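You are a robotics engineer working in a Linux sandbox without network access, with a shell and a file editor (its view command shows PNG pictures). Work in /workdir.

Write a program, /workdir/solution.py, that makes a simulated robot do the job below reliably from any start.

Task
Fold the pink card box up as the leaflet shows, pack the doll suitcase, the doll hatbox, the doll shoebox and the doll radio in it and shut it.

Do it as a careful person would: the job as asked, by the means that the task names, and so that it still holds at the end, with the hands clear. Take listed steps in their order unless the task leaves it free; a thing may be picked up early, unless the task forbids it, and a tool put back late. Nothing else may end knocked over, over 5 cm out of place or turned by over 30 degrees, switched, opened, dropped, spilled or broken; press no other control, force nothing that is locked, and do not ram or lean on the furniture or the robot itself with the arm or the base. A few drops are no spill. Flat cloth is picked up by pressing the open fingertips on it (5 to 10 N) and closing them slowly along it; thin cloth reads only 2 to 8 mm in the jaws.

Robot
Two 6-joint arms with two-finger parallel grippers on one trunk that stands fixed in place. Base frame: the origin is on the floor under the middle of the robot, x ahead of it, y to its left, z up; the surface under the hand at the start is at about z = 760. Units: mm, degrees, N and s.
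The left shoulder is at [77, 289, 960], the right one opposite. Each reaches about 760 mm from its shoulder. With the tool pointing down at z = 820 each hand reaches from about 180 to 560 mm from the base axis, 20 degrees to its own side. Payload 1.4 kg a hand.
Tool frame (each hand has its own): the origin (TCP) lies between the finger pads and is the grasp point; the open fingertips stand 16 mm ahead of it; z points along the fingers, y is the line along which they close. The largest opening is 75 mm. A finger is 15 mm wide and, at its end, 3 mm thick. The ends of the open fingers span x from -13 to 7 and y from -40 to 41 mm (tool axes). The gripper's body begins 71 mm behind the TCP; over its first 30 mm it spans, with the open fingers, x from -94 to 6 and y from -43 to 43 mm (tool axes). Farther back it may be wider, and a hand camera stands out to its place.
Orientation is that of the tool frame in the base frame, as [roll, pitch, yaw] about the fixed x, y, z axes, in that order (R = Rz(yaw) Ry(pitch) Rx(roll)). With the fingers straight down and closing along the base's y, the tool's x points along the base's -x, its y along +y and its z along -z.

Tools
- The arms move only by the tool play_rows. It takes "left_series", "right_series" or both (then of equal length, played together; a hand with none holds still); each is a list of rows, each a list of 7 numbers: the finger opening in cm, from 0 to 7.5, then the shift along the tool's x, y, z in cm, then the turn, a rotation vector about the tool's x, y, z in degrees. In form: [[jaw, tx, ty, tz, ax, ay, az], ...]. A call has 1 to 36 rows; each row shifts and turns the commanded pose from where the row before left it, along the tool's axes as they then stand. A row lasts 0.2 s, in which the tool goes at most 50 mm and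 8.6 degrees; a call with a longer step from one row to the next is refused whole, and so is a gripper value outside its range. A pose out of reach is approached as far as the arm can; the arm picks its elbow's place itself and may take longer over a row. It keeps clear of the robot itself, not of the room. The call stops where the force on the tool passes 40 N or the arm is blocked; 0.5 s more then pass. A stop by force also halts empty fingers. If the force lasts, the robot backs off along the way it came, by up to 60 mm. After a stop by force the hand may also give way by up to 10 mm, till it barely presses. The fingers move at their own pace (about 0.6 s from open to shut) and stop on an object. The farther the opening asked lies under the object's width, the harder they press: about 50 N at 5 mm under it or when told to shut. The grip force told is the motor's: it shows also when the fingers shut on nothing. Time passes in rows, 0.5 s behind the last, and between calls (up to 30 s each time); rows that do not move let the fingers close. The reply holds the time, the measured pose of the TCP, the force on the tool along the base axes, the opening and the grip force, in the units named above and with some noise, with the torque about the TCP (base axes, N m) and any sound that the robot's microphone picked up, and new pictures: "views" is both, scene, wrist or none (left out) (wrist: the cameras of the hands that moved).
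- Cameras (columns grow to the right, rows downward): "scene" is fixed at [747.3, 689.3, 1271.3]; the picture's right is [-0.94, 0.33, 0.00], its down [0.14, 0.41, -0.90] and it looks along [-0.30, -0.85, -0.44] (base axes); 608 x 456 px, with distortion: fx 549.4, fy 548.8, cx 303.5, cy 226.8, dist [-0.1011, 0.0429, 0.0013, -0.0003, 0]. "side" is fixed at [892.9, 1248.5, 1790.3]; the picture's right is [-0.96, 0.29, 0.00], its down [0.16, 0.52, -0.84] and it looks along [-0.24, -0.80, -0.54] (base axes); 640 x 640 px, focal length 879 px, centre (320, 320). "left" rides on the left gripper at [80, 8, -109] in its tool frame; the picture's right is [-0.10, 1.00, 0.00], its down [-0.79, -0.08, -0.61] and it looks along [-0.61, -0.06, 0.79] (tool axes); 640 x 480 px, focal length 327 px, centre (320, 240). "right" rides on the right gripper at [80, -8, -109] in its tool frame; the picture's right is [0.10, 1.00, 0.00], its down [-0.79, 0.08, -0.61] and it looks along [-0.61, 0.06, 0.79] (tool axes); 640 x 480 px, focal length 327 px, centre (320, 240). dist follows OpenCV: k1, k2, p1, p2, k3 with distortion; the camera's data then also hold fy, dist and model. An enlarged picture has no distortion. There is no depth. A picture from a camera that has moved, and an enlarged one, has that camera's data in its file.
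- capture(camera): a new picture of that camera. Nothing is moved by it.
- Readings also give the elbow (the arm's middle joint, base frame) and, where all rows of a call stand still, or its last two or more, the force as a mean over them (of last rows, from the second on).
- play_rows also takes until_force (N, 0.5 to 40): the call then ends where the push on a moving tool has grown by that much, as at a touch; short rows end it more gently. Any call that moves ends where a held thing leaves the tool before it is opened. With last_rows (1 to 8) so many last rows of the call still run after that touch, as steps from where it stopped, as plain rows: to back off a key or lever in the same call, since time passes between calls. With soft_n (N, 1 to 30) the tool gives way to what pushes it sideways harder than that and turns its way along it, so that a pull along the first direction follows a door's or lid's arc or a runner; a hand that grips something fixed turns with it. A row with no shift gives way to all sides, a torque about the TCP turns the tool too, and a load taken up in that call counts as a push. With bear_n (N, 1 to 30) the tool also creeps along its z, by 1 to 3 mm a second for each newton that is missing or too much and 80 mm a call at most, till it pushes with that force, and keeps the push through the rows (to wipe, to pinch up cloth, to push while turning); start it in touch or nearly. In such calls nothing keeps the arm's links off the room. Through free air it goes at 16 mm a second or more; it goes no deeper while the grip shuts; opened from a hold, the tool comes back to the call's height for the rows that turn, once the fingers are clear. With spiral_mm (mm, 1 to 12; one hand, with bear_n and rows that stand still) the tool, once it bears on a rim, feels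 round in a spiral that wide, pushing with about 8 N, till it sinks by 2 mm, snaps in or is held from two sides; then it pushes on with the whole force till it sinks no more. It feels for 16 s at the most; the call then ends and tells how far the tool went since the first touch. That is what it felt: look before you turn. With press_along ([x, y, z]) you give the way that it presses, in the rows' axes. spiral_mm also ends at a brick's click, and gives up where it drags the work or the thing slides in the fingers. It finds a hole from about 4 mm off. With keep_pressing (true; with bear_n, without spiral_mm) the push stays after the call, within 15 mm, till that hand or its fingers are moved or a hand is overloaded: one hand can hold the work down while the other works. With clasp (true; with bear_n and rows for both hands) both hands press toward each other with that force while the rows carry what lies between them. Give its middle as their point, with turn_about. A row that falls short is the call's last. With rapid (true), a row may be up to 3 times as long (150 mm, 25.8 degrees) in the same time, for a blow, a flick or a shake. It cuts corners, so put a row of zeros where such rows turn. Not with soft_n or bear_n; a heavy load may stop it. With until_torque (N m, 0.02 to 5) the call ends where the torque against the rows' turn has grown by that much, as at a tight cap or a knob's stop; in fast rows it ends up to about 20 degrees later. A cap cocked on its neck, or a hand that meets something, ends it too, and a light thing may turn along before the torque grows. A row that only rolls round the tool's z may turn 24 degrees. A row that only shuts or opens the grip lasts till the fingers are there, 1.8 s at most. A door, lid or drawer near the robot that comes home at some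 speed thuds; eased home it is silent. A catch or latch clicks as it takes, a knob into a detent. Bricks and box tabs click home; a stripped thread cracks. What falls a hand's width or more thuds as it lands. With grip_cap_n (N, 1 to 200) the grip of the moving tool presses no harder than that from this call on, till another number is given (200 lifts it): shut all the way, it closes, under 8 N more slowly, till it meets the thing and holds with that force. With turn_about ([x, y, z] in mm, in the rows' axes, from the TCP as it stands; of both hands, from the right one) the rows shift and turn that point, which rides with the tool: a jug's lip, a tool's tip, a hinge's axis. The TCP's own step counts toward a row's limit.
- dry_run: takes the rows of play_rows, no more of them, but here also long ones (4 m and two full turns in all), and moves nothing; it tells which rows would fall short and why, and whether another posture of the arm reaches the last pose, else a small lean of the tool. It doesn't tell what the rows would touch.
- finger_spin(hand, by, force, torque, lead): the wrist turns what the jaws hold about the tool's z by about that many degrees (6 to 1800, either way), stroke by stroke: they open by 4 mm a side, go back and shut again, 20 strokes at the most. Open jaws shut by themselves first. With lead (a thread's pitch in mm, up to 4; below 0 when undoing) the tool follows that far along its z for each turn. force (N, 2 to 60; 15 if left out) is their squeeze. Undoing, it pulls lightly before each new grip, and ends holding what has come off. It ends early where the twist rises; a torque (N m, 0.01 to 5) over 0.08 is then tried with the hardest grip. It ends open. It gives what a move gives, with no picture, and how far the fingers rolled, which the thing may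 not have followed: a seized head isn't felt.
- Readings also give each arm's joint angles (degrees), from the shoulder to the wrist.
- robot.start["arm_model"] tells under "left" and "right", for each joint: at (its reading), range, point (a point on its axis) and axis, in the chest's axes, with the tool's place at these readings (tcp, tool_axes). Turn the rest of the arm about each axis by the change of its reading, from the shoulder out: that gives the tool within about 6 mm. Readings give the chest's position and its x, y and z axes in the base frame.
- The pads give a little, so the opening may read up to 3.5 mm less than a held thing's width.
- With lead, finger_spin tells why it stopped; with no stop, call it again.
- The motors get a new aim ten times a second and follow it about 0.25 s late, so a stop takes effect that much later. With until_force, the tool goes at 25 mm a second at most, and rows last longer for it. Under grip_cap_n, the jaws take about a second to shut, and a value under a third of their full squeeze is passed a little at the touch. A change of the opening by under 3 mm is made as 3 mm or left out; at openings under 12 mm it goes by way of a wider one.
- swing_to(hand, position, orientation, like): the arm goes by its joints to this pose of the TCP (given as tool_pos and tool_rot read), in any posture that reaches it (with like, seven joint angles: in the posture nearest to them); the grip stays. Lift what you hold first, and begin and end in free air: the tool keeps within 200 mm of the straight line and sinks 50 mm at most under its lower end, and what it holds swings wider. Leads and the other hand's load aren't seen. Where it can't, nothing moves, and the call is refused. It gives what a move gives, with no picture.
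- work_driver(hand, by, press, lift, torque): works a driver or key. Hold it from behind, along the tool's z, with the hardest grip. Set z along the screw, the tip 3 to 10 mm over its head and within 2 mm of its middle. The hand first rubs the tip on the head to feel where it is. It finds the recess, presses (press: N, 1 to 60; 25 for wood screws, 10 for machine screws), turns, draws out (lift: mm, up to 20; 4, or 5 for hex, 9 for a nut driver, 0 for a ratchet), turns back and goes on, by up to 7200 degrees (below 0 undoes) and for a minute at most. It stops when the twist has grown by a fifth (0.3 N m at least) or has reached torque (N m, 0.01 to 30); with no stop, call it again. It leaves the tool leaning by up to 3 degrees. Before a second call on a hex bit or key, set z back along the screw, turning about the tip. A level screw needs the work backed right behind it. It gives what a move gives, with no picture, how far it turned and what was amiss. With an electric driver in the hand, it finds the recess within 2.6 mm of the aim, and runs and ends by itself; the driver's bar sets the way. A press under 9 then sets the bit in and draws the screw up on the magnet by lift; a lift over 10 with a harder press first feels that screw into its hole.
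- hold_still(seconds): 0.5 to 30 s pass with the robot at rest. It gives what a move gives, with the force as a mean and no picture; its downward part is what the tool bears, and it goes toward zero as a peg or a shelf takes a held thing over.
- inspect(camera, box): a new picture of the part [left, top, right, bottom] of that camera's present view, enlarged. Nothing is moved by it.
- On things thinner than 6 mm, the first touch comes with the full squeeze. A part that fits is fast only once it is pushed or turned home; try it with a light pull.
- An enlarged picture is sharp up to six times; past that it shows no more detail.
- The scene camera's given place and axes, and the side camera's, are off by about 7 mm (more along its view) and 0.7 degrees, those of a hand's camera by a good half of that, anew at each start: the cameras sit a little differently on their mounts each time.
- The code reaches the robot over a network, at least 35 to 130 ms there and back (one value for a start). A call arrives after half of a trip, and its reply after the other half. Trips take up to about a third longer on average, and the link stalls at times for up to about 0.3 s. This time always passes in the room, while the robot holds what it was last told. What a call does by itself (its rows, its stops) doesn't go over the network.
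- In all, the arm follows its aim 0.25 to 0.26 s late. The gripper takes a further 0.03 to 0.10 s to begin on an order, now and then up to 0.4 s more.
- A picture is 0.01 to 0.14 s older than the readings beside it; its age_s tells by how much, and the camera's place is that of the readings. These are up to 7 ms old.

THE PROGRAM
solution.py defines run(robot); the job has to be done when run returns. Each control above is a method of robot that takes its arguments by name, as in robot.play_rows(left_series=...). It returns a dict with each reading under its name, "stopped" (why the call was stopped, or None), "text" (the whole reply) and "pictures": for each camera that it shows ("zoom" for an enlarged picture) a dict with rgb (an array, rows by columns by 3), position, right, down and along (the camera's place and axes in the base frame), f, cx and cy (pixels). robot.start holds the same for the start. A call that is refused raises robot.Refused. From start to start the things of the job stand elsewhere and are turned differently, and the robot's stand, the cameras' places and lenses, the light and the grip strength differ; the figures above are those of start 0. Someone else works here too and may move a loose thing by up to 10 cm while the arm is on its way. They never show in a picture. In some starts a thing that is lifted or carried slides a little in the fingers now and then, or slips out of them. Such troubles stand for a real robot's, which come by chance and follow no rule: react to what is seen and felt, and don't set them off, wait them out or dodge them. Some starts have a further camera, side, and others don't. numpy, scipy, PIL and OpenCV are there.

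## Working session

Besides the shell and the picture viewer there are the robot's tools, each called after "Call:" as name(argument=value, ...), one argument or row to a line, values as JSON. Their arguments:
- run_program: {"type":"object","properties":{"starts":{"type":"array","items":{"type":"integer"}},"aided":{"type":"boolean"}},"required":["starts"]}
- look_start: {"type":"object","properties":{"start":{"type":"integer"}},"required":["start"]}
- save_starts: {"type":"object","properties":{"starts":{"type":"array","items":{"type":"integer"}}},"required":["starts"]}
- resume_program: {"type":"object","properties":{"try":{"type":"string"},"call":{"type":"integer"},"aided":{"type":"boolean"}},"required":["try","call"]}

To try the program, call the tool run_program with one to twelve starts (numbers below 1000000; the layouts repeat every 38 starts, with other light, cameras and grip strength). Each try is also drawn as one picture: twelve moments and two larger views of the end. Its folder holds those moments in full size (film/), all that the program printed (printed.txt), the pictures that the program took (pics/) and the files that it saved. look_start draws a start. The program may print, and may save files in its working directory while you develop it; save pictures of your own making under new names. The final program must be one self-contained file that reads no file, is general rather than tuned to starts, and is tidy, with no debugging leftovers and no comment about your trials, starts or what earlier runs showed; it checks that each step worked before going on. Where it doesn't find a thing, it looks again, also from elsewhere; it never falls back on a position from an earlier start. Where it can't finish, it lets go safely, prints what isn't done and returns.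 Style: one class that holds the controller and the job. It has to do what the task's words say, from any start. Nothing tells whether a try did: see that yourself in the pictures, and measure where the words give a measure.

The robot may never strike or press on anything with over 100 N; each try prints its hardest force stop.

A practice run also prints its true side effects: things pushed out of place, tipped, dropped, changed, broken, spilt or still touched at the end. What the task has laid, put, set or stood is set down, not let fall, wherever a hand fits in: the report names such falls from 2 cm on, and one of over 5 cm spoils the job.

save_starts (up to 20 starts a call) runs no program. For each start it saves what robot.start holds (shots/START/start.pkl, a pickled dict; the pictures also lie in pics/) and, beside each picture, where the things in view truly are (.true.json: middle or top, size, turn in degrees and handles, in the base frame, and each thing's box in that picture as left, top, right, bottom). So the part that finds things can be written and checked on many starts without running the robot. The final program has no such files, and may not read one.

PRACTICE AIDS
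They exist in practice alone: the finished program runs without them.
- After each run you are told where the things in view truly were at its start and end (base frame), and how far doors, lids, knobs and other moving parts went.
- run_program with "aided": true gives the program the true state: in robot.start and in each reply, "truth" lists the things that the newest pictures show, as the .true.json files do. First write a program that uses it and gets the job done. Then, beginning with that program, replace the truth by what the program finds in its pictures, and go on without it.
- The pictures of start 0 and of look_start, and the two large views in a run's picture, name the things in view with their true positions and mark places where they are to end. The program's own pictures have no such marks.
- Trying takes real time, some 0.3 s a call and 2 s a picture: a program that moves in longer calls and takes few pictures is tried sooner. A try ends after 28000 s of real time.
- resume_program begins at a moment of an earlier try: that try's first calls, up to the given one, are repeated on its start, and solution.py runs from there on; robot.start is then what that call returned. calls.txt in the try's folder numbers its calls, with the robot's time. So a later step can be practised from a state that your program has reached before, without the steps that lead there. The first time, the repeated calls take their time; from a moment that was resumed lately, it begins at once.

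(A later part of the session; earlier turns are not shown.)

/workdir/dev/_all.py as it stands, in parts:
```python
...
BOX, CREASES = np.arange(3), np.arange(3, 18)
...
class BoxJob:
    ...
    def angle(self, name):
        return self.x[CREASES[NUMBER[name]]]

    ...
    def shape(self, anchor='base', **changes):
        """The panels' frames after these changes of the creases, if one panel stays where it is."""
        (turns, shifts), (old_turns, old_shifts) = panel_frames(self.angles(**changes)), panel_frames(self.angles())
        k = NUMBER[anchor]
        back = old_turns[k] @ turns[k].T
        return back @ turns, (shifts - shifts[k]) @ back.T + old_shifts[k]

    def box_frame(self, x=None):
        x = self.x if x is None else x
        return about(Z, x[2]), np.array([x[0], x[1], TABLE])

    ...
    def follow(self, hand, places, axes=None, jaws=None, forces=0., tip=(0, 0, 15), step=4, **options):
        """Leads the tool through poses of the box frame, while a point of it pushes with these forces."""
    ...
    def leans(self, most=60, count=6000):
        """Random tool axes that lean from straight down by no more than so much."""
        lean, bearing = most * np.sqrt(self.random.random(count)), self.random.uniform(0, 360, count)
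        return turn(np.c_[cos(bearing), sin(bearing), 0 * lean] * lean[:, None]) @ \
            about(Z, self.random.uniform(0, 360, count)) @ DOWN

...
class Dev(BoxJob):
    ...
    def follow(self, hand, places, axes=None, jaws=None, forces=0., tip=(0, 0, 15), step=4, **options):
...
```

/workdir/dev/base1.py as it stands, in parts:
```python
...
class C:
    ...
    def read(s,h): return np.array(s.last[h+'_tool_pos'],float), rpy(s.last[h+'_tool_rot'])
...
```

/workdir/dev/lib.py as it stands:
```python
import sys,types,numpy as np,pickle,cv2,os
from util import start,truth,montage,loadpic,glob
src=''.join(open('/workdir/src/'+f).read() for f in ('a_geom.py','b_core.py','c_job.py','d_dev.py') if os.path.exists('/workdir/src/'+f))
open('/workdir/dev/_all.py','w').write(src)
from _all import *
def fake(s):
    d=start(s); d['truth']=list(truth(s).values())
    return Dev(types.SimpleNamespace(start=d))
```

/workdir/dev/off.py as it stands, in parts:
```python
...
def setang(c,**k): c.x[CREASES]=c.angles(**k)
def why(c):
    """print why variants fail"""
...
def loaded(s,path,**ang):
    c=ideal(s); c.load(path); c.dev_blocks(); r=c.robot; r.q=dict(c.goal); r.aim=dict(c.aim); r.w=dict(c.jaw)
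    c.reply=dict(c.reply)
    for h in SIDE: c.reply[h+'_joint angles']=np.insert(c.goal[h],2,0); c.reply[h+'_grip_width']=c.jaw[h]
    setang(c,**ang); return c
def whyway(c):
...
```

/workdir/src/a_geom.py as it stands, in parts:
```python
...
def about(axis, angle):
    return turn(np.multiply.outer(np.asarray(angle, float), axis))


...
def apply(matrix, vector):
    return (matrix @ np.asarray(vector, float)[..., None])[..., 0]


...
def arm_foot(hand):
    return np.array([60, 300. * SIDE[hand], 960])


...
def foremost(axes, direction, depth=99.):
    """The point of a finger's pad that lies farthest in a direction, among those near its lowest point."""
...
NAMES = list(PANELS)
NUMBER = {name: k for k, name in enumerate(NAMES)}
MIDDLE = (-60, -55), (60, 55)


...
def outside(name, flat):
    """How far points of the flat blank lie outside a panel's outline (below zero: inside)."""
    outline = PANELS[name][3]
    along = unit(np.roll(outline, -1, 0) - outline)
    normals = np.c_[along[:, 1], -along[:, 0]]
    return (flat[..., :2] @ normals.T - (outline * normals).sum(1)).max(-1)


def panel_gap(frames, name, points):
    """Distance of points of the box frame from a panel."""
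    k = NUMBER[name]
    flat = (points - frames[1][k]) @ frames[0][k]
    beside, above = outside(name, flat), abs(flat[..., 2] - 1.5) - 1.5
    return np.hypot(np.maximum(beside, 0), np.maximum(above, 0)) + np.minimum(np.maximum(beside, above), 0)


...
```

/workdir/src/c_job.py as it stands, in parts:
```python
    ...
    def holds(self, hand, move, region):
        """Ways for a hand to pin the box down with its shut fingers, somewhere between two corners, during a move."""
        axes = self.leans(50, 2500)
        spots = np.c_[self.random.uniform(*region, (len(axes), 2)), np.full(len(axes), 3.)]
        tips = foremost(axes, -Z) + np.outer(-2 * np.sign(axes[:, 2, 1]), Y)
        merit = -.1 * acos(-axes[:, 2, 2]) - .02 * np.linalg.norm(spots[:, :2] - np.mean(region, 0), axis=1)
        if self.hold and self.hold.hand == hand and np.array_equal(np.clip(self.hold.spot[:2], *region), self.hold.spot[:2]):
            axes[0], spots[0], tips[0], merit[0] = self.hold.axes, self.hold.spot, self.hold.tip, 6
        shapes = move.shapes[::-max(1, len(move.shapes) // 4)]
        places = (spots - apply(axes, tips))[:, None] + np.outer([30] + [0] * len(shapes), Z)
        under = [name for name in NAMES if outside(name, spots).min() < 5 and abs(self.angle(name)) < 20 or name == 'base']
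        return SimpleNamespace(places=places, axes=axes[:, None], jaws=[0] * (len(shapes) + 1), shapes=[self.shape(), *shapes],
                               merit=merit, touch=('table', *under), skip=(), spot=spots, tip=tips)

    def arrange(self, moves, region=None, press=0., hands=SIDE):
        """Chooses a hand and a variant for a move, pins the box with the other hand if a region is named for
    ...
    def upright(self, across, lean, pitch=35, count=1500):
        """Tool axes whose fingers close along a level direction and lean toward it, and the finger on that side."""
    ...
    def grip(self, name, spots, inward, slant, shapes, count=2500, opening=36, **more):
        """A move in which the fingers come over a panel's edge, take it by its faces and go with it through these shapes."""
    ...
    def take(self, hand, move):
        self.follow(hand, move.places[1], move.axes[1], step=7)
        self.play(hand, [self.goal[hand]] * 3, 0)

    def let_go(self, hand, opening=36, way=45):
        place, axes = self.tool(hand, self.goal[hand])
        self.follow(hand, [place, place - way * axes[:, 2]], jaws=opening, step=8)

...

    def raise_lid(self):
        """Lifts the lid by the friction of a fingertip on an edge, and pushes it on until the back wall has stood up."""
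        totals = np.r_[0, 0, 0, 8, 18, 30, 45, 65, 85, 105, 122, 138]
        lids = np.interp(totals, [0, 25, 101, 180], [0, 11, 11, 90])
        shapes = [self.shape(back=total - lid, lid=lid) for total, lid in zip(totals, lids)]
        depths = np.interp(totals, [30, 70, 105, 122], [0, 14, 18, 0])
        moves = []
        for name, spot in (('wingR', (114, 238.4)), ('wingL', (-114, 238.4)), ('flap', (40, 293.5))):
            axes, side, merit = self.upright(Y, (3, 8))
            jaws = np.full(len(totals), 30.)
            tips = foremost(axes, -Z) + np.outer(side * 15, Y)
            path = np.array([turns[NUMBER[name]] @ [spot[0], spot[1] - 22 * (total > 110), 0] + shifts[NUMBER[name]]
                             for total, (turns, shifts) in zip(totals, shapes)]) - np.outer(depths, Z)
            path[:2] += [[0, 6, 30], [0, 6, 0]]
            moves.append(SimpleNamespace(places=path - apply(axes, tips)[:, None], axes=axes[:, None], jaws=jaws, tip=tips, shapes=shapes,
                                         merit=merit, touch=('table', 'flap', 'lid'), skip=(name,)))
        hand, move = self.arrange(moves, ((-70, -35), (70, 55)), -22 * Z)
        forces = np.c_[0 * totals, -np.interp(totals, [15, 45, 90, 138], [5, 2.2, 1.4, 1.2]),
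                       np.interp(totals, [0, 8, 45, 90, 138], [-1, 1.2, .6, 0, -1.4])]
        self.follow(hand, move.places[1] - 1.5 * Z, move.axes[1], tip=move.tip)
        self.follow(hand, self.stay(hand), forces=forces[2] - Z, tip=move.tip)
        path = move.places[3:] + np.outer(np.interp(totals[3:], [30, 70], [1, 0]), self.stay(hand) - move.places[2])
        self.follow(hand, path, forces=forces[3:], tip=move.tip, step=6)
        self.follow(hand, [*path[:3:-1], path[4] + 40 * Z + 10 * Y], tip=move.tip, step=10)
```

```bash
cd /workdir/src; cp c_job.py ../dev/c_job_old3.py; python - <<'E'
s=open('c_job.py').read()
i=s.index('    def raise_lid')
s=s[:i]+'''    def wall_grips(self, shapes, walls=('sideL', 'sideR', 'front')):
        """Moves in which a hand takes the box by a wall and goes with it through these shapes."""
        spots = {'sideL': ([(-128, -35), (-128, 35)], X), 'sideR': ([(128, -35), (128, 35)], -X), 'front': ([(-60, -103), (60, -103)], Y)}
        return [self.grip(name, *spots[name], (-65, 65), shapes, skip=(name, 'top', 'inner')[:3 if name == 'front' else 1]) for name in walls]

    def tip_box(self, name, top):
        """Tips the box over the crease of a panel that lies flat, so that the panel stays ajar."""
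        shapes = [self.shape(name, **{name: a}) for a in np.linspace(self.angle(name), top, 6)[1:]]
        hand, move = self.arrange(self.wall_grips(shapes, ('sideL', 'sideR')))
        self.take(hand, move)
        self.follow(hand, move.places[2:], move.axes[2:], forces=-2.5 * Z, step=6)
        self.follow(hand, move.places[-2:0:-1], move.axes[-2:0:-1], step=9)
        self.let_go(hand)

    def slide(self, shift, yaw):
        """Slides the box along the table."""
        turns, shifts = self.shape()
        shapes = [(about(Z, u * yaw) @ turns, shifts @ about(Z, u * yaw).T + u * np.array([*shift, 0])) for u in (.25, .5, .75, 1)]
        hand, move = self.arrange(self.wall_grips(shapes))
        self.take(hand, move)
        self.follow(hand, move.places[2:], move.axes[2:], step=7)
        self.x[BOX] += np.r_[self.box_frame()[0][:2, :2] @ shift, yaw]
        self.let_go(hand)

    def raise_lid(self, top=150):
        """Hooks a finger behind a wing and pushes the lid up and well over, so that it comes back nearly upright."""
        start = self.angle('back') + self.angle('lid')
        totals = np.r_[start, start, np.linspace(start, 100, 5), 118, 134, top]
        lids = np.interp(totals, [start, 101, 180], [self.angle('lid'), 11, 90])
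        shapes = [self.shape(back=total - lid, lid=lid) for total, lid in zip(totals, lids)]
        moves = []
        for name, s in (('wingR', 1), ('wingL', -1)):
            axes, side, merit = self.upright(Y, (-25, 10))
            tips = foremost(axes, -Z) + np.outer(side * 15, Y)
            spots = np.c_[0 * totals + 112 * s, np.interp(totals, [60, 100], [239, 215]), 0 * totals]
            path = np.array([turns[NUMBER[name]] @ spot + shifts[NUMBER[name]] for spot, (turns, shifts) in zip(spots, shapes)])
            path += np.outer(np.interp(totals, [60, 100], [-14, 0]), Z)
            path[:2] += [[0, 12, 45], [0, 12, 0]]
            moves.append(SimpleNamespace(places=path - apply(axes, tips)[:, None], axes=axes[:, None], jaws=0 * totals + 30, shapes=shapes,
                                         merit=merit, touch=('flap', 'lid'), skip=(name,)))
        hand, move = self.arrange(moves, FRONT_TOP, -22 * Z)
        forces = np.c_[0 * totals, -np.interp(totals, [30, 90, top], [2.4, 1.4, 1]), np.interp(totals, [30, 90, top], [.6, -.5, -1.8])]
        self.follow(hand, move.places[1], move.axes[1], step=9)
        self.follow(hand, move.places[2:], forces=forces[2:], step=7)
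        self.follow(hand, [*move.places[:3:-1], move.places[4] + 50 * Z + 15 * Y], step=12)
'''
s=s.replace('''        axes = self.leans(50, 2500)
        spots = np.c_[self.random.uniform(*region, (len(axes), 2)), np.full(len(axes), 3.)]
''','''        axes = self.leans(50, 2500)
        spots = np.c_[self.random.uniform(*region, (len(axes), 2)), np.full(len(axes), 51. if region == FRONT_TOP else 3.)]
''')
s=s.replace('''        under = [name for name in NAMES if outside(name, spots).min() < 5 and abs(self.angle(name)) < 20 or name == 'base']
''','''        under = [name for name in NAMES if panel_gap(self.shape(), name, spots).min() < 5 and
                 (region == FRONT_TOP or abs(self.angle(name)) < 20)]
''')
open('c_job.py','w').write(s)
s=open('a_geom.py').read()
s=s.replace("MIDDLE = (-60, -55), (60, 55)\n","MIDDLE, FRONT_TOP = ((-60, -55), (60, 55)), ((-60, -67), (60, -67))\n")
open('a_geom.py','w').write(s)
E
cd ../dev; cat > t37.py <<'E'
from off import *
c=loaded(25,'/workdir/runs/045_start25/state.pkl'); why(c); whyway(c)
for top in (85,78,70):
    try: c.tip_box('back',top); print(top); break
    except Trouble as e: print(e)
setang(c,back=36,lid=1)
c.slide((-10,-60),-30); print(c.x[BOX], (arm_foot('right')-c.box_frame()[1])@c.box_frame()[0])
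c.raise_lid()
E
time python t37.py
```

```text
  opt left 0 reach 0 / 2500 best []
     room per key [  79.   77.   78.   62.  -16.  -58. -126.]
  opt right 0 reach 0 / 2500 best []
     room per key [ 45.  50.  51.  43.  27.   3. -10.]
  opt left 0 reach 0 / 2500 best []
     room per key [  70.   69.   70.   27.  -35.  -77. -166.]
  opt right 0 reach 47 / 2500 best []
     key 0 {'table': (11.6, 0.3), 'beam': (1.6, 0.02)}
     key 1 {'table': (-13.1, 0.0)}
no pose of the arms reaches the place
  opt left 0 reach 0 / 2500 best []
     room per key [ 79.  77.  78.  68.   3. -58. -89.]
  opt right 0 reach 0 / 2500 best []
     room per key [46. 50. 50. 46. 32.  7. -2.]
  opt left 0 reach 0 / 2500 best []
     room per key [  70.   69.   69.   41.  -35.  -49. -133.]
  opt right 2 reach 137 / 2500 best [-3.8]
     key 0 {'beam': (2.6, 0.03)}
     key 1 {'table': (2.3, 0.02)}
   arranged right q [ 30.   18.9 141.9  -4.6 132.8  53.8] lean 50 at [96.4 33.8 33. ] hold None 0s
78
  opt left 24 reach 559 / 2500 best [4.5]
  opt right 24 reach 905 / 2500 best [5.2]
  opt left 22 reach 399 / 2500 best [1.4]
  opt right 24 reach 1073 / 2500 best [5.4]
  opt left 24 reach 1004 / 2500 best [4.7]
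  opt right 24 reach 758 / 2500 best [5.1]
   arranged right q [ 12.6  27.7 116.2  38.5  88.3  47.1] lean 0 at [96.4 -0.7 33. ] hold None 1s
[ 354.   -78.  -154.9] [360.4  76.3 200. ]
  opt left 0 reach 0 / 1500 best []
     room per key [-47. -36. -24.  -3.  28.  38.  42.  46.  49.  50.]
  opt right 24 reach 577 / 1500 best [5.2]
  opt left 0 reach 0 / 1500 best []
     room per key [-59. -51. -40. -15.  18.  46.  50.  53.  55.  57.]
  opt right 24 reach 246 / 1500 best [3.3]
  opt left 17 reach 1038 / 2500 best [0.1]
  opt left 10 reach 1041 / 2500 best [0.4]
     key 1 {'lid': (20.2, 0.37), 'flap': (0.2, 0.0)}
   arranged right q [  5.8  15.1 116.5  46.2  96.4 -20.1] lean 9 at [105.9 201.4  99.6] hold (array([-50.1, -67. ,  51. ]), 43) 3s
real	0m5.441s
user	0m5.507s
sys	0m0.266s
```

```bash
cd /workdir; ls src dev runs; wc -l src/*.py
```

```text
dev:
_all.py
base0.py
base1.py
c_job_old.py
c_job_old2.py
c_job_old3.py
cal_009_start25.pkl
cal_009_start34.pkl
e1.py
e2.py
e3.py
e4.py
kin.py
lib.py
mont.py
mosaic.png
o.txt
off.py
t1.py
t10.py
t11.py
t12.py
t2.py
t20.py
t21.py
t22.py
t23.py
t3.py
t30.py
t31.py
t32.py
t33.py
t34.py
t35.py
t36.py
t37.py
t38.py
t4.py
t5.py
t6.py
t7.py
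t8.py
t9.py
util.py
vis.py

runs:
003_start5
004_start10
005_start10
006_start10
007_start5
008_start25
009_start25
009_start34
010_start25
011_start25
012_start25
013_start25
014_start25
015_start25
016_start25
017_start25
018_start25
019_start25
020_start25
021_start25
022_start25
023_start25
024_start25
025_start25
026_start25
027_start25
028_start25
029_start25
030_start25
031_start25
032_start25
033_start25
034_start25
035_start25
036_start25
037_start25
038_start25
039_start25
040_start25
041_start25
042_start25
043_start25
044_start25
045_start25

src:
a_geom.py
b_core.py
c_job.py
d_dev.py
e1.py
e10.py
e11.py
e2.py
e3.py
e4.py
e5.py
e6.py
e7.py
e8.py
e9.py
mk.sh
  319 src/a_geom.py
  448 src/b_core.py
  349 src/c_job.py
  129 src/d_dev.py
   15 src/e1.py
   10 src/e10.py
    6 src/e11.py
   43 src/e2.py
   28 src/e3.py
   30 src/e4.py
   16 src/e5.py
   16 src/e6.py
   13 src/e7.py
   15 src/e8.py
    6 src/e9.py
 1443 total
```

```bash
cd /workdir; cat src/a_geom.py
```

```text
"""Folds the pink card box, packs the four doll things in it and shuts it.

Lengths are in mm, angles in degrees. The box frame has its origin on the table under the middle of the
box's bottom, x to the box's right, y toward its lid and z up.
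"""
from functools import lru_cache
from itertools import permutations, product
from types import SimpleNamespace

import cv2
import numpy as np
from scipy.spatial.transform import Rotation

TABLE = 760.0
X, Y, Z = np.eye(3)


def turn(vector):
    """Rotation matrices of rotation vectors."""
    vector = np.asarray(vector, float)
    return Rotation.from_rotvec(vector.reshape(-1, 3), degrees=True).as_matrix().reshape(vector.shape + (3,))


def about(axis, angle):
    return turn(np.multiply.outer(np.asarray(angle, float), axis))


def turn_of(matrix):
    return Rotation.from_matrix(matrix).as_rotvec(degrees=True)


def apply(matrix, vector):
    return (matrix @ np.asarray(vector, float)[..., None])[..., 0]


def unit(vector):
    return vector / np.maximum(np.linalg.norm(vector, axis=-1, keepdims=True), 1e-9)


def sin(angle):
    return np.sin(np.radians(angle))


def cos(angle):
    return np.cos(np.radians(angle))


def atan2(y, x):
    return np.degrees(np.arctan2(y, x))


def acos(value):
    return np.degrees(np.arccos(np.clip(value, -1, 1)))


# ---------------------------------------------------------------- the arms

SIDE = {'left': 1, 'right': -1}
OTHER = {'left': 'right', 'right': 'left'}
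LIMITS = np.array([[-148, 173], [-88, 118], [2, 175], [-88, 88], [2, 178], [-118, 118.]])
FLANGE = np.array([[0, 0, 1], [0, 1, 0], [-1, 0, 0.]])
DOWN = np.diag([-1., 1, -1])
UPPER, FORE, WRIST, HAND = 264.0, 252.24, 74.0, np.array([44, 0, 166.3])
FORE_BEND, TIP = 13.76, np.array([.75, 0, 15.5])
STIFFNESS = np.array([80, 80, 80, 10, 10, 10.])
MOUNT = {hand: (np.array([[-.0976 * s, .9952, 0], [-.787, -.0772 * s, -.6122], [-.6093, -.0597 * s, .7907]]).T,
                np.array([80, 7.8 * s, -109.4])) for hand, s in SIDE.items()}


def arm_foot(hand):
    return np.array([60, 300. * SIDE[hand], 960])


def chain(hand, q):
    """The tool's place and axes, and a point on and the direction of each joint's axis."""
    q, s = np.asarray(q, float), SIDE[hand]
    plane = about(Z, -s * q[..., 0])
    out, across = plane[..., 0], plane[..., 1]
    slope = q[..., 1] + q[..., 2] - 90
    pitch = slope + q[..., 3]
    points = [arm_foot(hand) + 0 * out]
    for length, dip in ((20, 0 * slope), (UPPER, q[..., 1] - 90), (FORE, slope - FORE_BEND), (WRIST, pitch)):
        points.append(points[-1] + length * (cos(dip)[..., None] * out - sin(dip)[..., None] * Z))
    wrist = plane @ about(Y, pitch)
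    axes = wrist @ about(Z, s * (q[..., 4] - 90)) @ about(X, -s * q[..., 5]) @ FLANGE
    directions = [-s * plane[..., 2], across, across, across, s * wrist[..., 2], -s * axes[..., 2]]
    return points[-1] + axes @ HAND, axes, np.stack(points + points[-1:], -2), np.stack(directions, -2)


def forward(hand, q):
    return chain(hand, q)[:2]


def inverse(hand, place, axes):
    """Joint angles for tool poses, and how far they stay inside the arm's reach and limits."""
    s = SIDE[hand]
    wrist = place - axes @ HAND - arm_foot(hand)
    bearing = atan2(wrist[..., 1], wrist[..., 0])
    local = about(Z, -bearing) @ axes
    yaw, pitch = 90 - acos(local[..., 1, 2]), atan2(-local[..., 2, 2], local[..., 0, 2])
    r = np.hypot(wrist[..., 0], wrist[..., 1]) - 20 - WRIST * cos(pitch)
    z = wrist[..., 2] + WRIST * sin(pitch)
    span = np.hypot(r, z)
    elbow = 180 + FORE_BEND - acos((UPPER ** 2 + FORE ** 2 - span ** 2) / (2 * UPPER * FORE))
    shoulder = 90 - atan2(z, r) - acos((UPPER ** 2 + span ** 2 - FORE ** 2) / (2 * UPPER * span))
    rest = np.swapaxes(about(Y, pitch) @ about(Z, yaw) @ FLANGE, -1, -2) @ local
    q = np.stack([-s * bearing, shoulder, elbow, pitch - shoulder - elbow + 90, 90 + s * yaw,
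                  -s * atan2(rest[..., 1, 0], rest[..., 0, 0])], -1)
    room = np.minimum(q - LIMITS[:, 0], LIMITS[:, 1] - q).min(-1)
    return q, np.minimum(room, UPPER + FORE - span)


def jacobian(hand, q, point):
    """Metres that a point of the tool goes for a radian of each joint."""
    _, _, points, directions = chain(hand, q)
    return np.cross(directions, point - points) / 1000


def finger_points(side, opening):
    """Corners of slices through one finger, in the tool frame."""
    slices = ((15.5, -5, 2.2), (8, -13, 3.6), (0, -22, 5), (-13, -39, 7), (-26, -58, 12), (-45, -95, 20), (-65, -95, 23))
    return np.array([[[x, side * (opening / 2 + y), z] for x, y in ((6.5, 0), (6.5, thick), (back, thick), (back, 0))]
                     for z, back, thick in slices])


def finger_tip(side, opening):
    return TIP + np.multiply.outer(side * opening / 2, Y)


@lru_cache(64)
def hand_balls(opening):
    """Balls [x, y, z, radius] that outline the hand, in the tool frame."""
    balls = []
    for side in (1, -1):
        slices = finger_points(side, opening)
        for upper, lower in zip(slices[:-1], slices[1:]):
            for u in (0, .5):
                a, b, c, d = upper + u * (lower - upper)
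                count = int((a[0] - d[0]) / 9) + 2
                balls += [[*p, 0] for p in np.r_[np.linspace(a, d, count), np.linspace(b, c, count)]]
    balls += [[x, y, -80, 15] for x in np.linspace(-82, -8, 5) for y in np.linspace(-30, 30, 4)]
    balls += [[-44, 0, z, 33] for z in (-110, -135, -166)]
    balls += [[x, 0, -124, 14] for x in (0, 20, 40, 60)] + [[90, 0, -117, 27]]
    return np.array(balls)


def link_balls(points, directions, side):
    """Balls that outline the wrist with its motor, the forearm and the upper arm."""
    shares = [(3, 0, 42), (3, .5, 38), (3, 1, 38)] + [(k, u, 44) for k in (1, 2) for u in (.4, .6, .8)] + \
             [(2, 0, 52), (2, .2, 50)]
    centres = [points[..., k, :] * (1 - u) + points[..., k + 1, :] * u for k, u, _ in shares]
    centres += [points[..., 4, :] + side * out * directions[..., 4, :] for out in (45, 70)]
    return np.stack(centres, -2), np.array([radius for _, _, radius in shares] + [38, 38.])


def foremost(axes, direction, depth=99.):
    """The point of a finger's pad that lies farthest in a direction, among those near its lowest point."""
    x, z = [6.5, 6.5, -5, -13, -22, -39], [-20, 15.5, 15.5, 8, 0, -13]
    share = np.linspace(0, 5, 61)
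    outline = np.c_[np.interp(share, range(6), x), 0 * share, np.interp(share, range(6), z)]
    placed = outline @ np.swapaxes(axes, -1, -2)
    near = placed[..., 2] <= placed[..., 2].min(-1, keepdims=True) + depth
    return outline[np.where(near, placed @ direction, -np.inf).argmax(-1)]


# How far each ball of an arm may be off when the fingertips are where they should be.
LOOSE = np.r_[np.clip(.06 * (15.5 - hand_balls(0)[:, 2]), 0, 8), [8] * 13]


# ---------------------------------------------------------------- the box

def box_panels():
    """name: parent, a point on the crease, its direction, the outline (anticlockwise), its cut edges."""
    def mirror(outline):
        return [(-x, y) for x, y in outline][::-1]

    def both(half):
        return half + mirror(half)

    panels = {
        'base': (None, (0, 0), (1, 0), both([(96.5, -71.5), (96.5, 71.5)]), []),
        'front': ('base', (0, -71.5), (-1, 0), both([(98, -119.5), (98, -71.5)]), [0, 2]),
        'top': ('front', (0, -119.5), (-1, 0), both([(93.5, -126.4), (93.5, -119.5)]), []),
        'inner': ('top', (0, -126.4), (-1, 0), both([(90.4, -172.9), (93.5, -126.4)]), [0, 2]),
        'back': ('base', (0, 71.5), (1, 0), both([(96.3, 71.5), (96.3, 119.5)]), [0, 2]),
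        'lid': ('back', (0, 119.5), (1, 0), both([(92, 119.5), (92, 253.2)]), []),
        'flap': ('lid', (0, 253.2), (1, 0), both([(87, 253.2), (75.3, 293.5)]), [0, 1, 2])}
    for tag, s in (('R', 1), ('L', -1)):
        for name, parent, point, axis, outline, cuts in (
                ('side', 'base', (96.5, 0), (0, -1), [(96.5, -68.3), (144.6, -68.3), (144.6, 68.3), (96.5, 68.3)], [1]),
                ('ear', 'side' + tag, (0, -68.3), (-1, 0),
                 [(99.6, -68.3), (99.6, -128.3), (132.8, -128.3), (142.9, -108), (142.9, -68.3)], [0, 1, 2, 3]),
                ('rear', 'side' + tag, (0, 68.3), (1, 0),
                 [(99.6, 68.3), (142.9, 68.3), (142.9, 104), (132.8, 124), (99.6, 124)], [1, 2, 3, 4]),
                ('wing', 'lid', (92, 0), (0, -1),
                 [(92, 125), (99, 126), (107, 131), (115.5, 141), (124, 153), (132, 170), (132, 231.4), (92, 247)],
                 [1, 2, 3, 4, 5, 6])):
            if s < 0:
                outline, cuts = mirror(outline), [(len(outline) - 2 - i) % len(outline) for i in cuts]
            panels[name + tag] = (parent, (s * point[0], point[1]), (axis[0], s * axis[1]), outline, cuts)
    return {name: (parent, np.array([*point, 1.5]), np.array([*axis, 0.]), np.array(outline, float), cuts)
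            for name, (parent, point, axis, outline, cuts) in panels.items()}


PANELS = box_panels()
NAMES = list(PANELS)
NUMBER = {name: k for k, name in enumerate(NAMES)}
MIDDLE, FRONT_TOP = ((-60, -55), (60, 55)), ((-60, -67), (60, -67))


def carriers(name):
    """The panels whose creases move this one."""
    return [name] + carriers(PANELS[name][0]) if PANELS[name][0] else []


CARRIED = np.array([[other in carriers(name) for other in NAMES] for name in NAMES])


def panel_frames(angles):
    """Turn and shift that take each panel from the flat blank to its place in the box frame."""
    turns = turn(np.array([panel[2] for panel in PANELS.values()]) * np.asarray(angles)[:, None])
    axes, shifts = [np.eye(3)], [np.zeros(3)]
    for k, (parent, point, *_) in list(enumerate(PANELS.values()))[1:]:
        axes.append(axes[NUMBER[parent]] @ turns[k])
        shifts.append(axes[NUMBER[parent]] @ (point - turns[k] @ point) + shifts[NUMBER[parent]])
    return np.array(axes), np.array(shifts)


def edge_samples(step=4):
    """Rows [panel, x, y, outward x, outward y] along the blank's cut edges."""
    rows = []
    for k, (name, (_, _, _, outline, cuts)) in enumerate(PANELS.items()):
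        edges = [(outline[i], outline[(i + 1) % len(outline)]) for i in cuts]
        if name == 'base':
            for x0, x1 in ((34.5, 71.1), (-71.1, -34.5)):
                edges += [((x0, -62.8), (x1, -62.8)), ((x1, -67.5), (x0, -67.5))]
        if name == 'inner':
            edges += [((x0, y), (x1, y)) for x0, x1, y in ((-90.4, -71, -172.9), (-68, -38, -175.7), (-35, 35, -172.9),
                                                           (38, 68, -175.7), (71, 90.4, -172.9))]
        for a, b in np.array(edges, float).reshape(-1, 2, 2):
            count, along = max(1, int(np.linalg.norm(b - a) / step)), unit(b - a)
            rows += [[k, *(a + (b - a) * (i + .5) / count), along[1], -along[0]] for i in range(count)]
    return np.array(rows)


EDGES = edge_samples()


def outside(name, flat):
    """How far points of the flat blank lie outside a panel's outline (below zero: inside)."""
    outline = PANELS[name][3]
    along = unit(np.roll(outline, -1, 0) - outline)
    normals = np.c_[along[:, 1], -along[:, 0]]
    return (flat[..., :2] @ normals.T - (outline * normals).sum(1)).max(-1)


def panel_gap(frames, name, points):
    """Distance of points of the box frame from a panel."""
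    k = NUMBER[name]
    flat = (points - frames[1][k]) @ frames[0][k]
    beside, above = outside(name, flat), abs(flat[..., 2] - 1.5) - 1.5
    return np.hypot(np.maximum(beside, 0), np.maximum(above, 0)) + np.minimum(np.maximum(beside, above), 0)


def card_between(frames, eye, points, own, upto=.995):
    """Whether the ray from the eye to each point meets a panel other than its own."""
    met = np.zeros(len(points), bool)
    for k, name in enumerate(NAMES):
        start = (eye - frames[1][k]) @ frames[0][k]
        ray = (points - eye) @ frames[0][k]
        share = (1.5 - start[2]) / np.where(abs(ray[:, 2]) < 1e-9, 1e-9, ray[:, 2])
        met |= (outside(name, start + share[:, None] * ray) < 0) & (share > 0) & (share < upto) & (own != k)
    return met


# ---------------------------------------------------------------- pictures

def project(picture, points):
    """Pixels of points given in the camera's axes."""
    x, y = (points[..., i] / np.maximum(points[..., 2], 1) for i in (0, 1))
    if picture.get('dist') is not None:
        k1, k2, p1, p2, k3 = picture['dist']
        r2 = np.minimum(x * x + y * y, 1.5)
        gain = 1 + k1 * r2 + k2 * r2 ** 2 + k3 * r2 ** 3
        x, y = x * gain + 2 * p1 * x * y + p2 * (r2 + 2 * x * x), y * gain + p1 * (r2 + 2 * y * y) + 2 * p2 * x * y
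    return np.stack([picture['f'] * x + picture['cx'], picture.get('fy', picture['f']) * y + picture['cy']], -1)


def told_camera(picture):
    u, _, v = np.linalg.svd(np.array([picture['right'], picture['down'], picture['along']], float).T)
    return u @ v, np.array(picture['position'], float)


def sample(image, pixels):
    pixels = pixels.astype(np.float32)
    return cv2.remap(image, pixels[..., 0], pixels[..., 1], cv2.INTER_LINEAR, borderMode=cv2.BORDER_REPLICATE)


def fingertip(picture, guess, reach=30):
    """The pixel of a dark finger's apex near a guess, or None."""
    zoom, (x0, y0) = 4, (guess - reach).astype(int)
    grey = picture['rgb'][y0:y0 + int(2.4 * reach), x0:x0 + 2 * reach].max(2).astype(np.float32)
    grey = cv2.GaussianBlur(cv2.resize(grey, None, fx=zoom, fy=zoom, interpolation=cv2.INTER_CUBIC), (0, 0), 2)
    level = (np.percentile(grey, 2) + np.percentile(grey, 60)) / 2
    for _ in range(2):
        dark = cv2.morphologyEx((grey < level).astype(np.uint8), cv2.MORPH_OPEN, np.ones((9, 9), np.uint8))
        _, labels, stats, _ = cv2.connectedComponentsWithStats(dark)
        rooted = [k for k in np.unique(labels[-1]) if k]
        if not rooted:
            return None
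        rows, columns = np.nonzero(labels == max(rooted, key=lambda k: stats[k, 4]))
        top = rows.min()
        if not 3 * zoom <= top < len(grey) - 6 * zoom:
            return None
        middle = columns[rows < top + 3 * zoom].mean()
        j = int(middle)
        level = (grey[top + 3 * zoom:top + 5 * zoom, j].mean()
                 + np.median(grey[max(0, top - 5 * zoom):top - 2 * zoom, max(0, j - 8):j + 8])) / 2
    return np.array([x0 + (middle + .5) / zoom - .5, y0 + top / zoom - .5])
```

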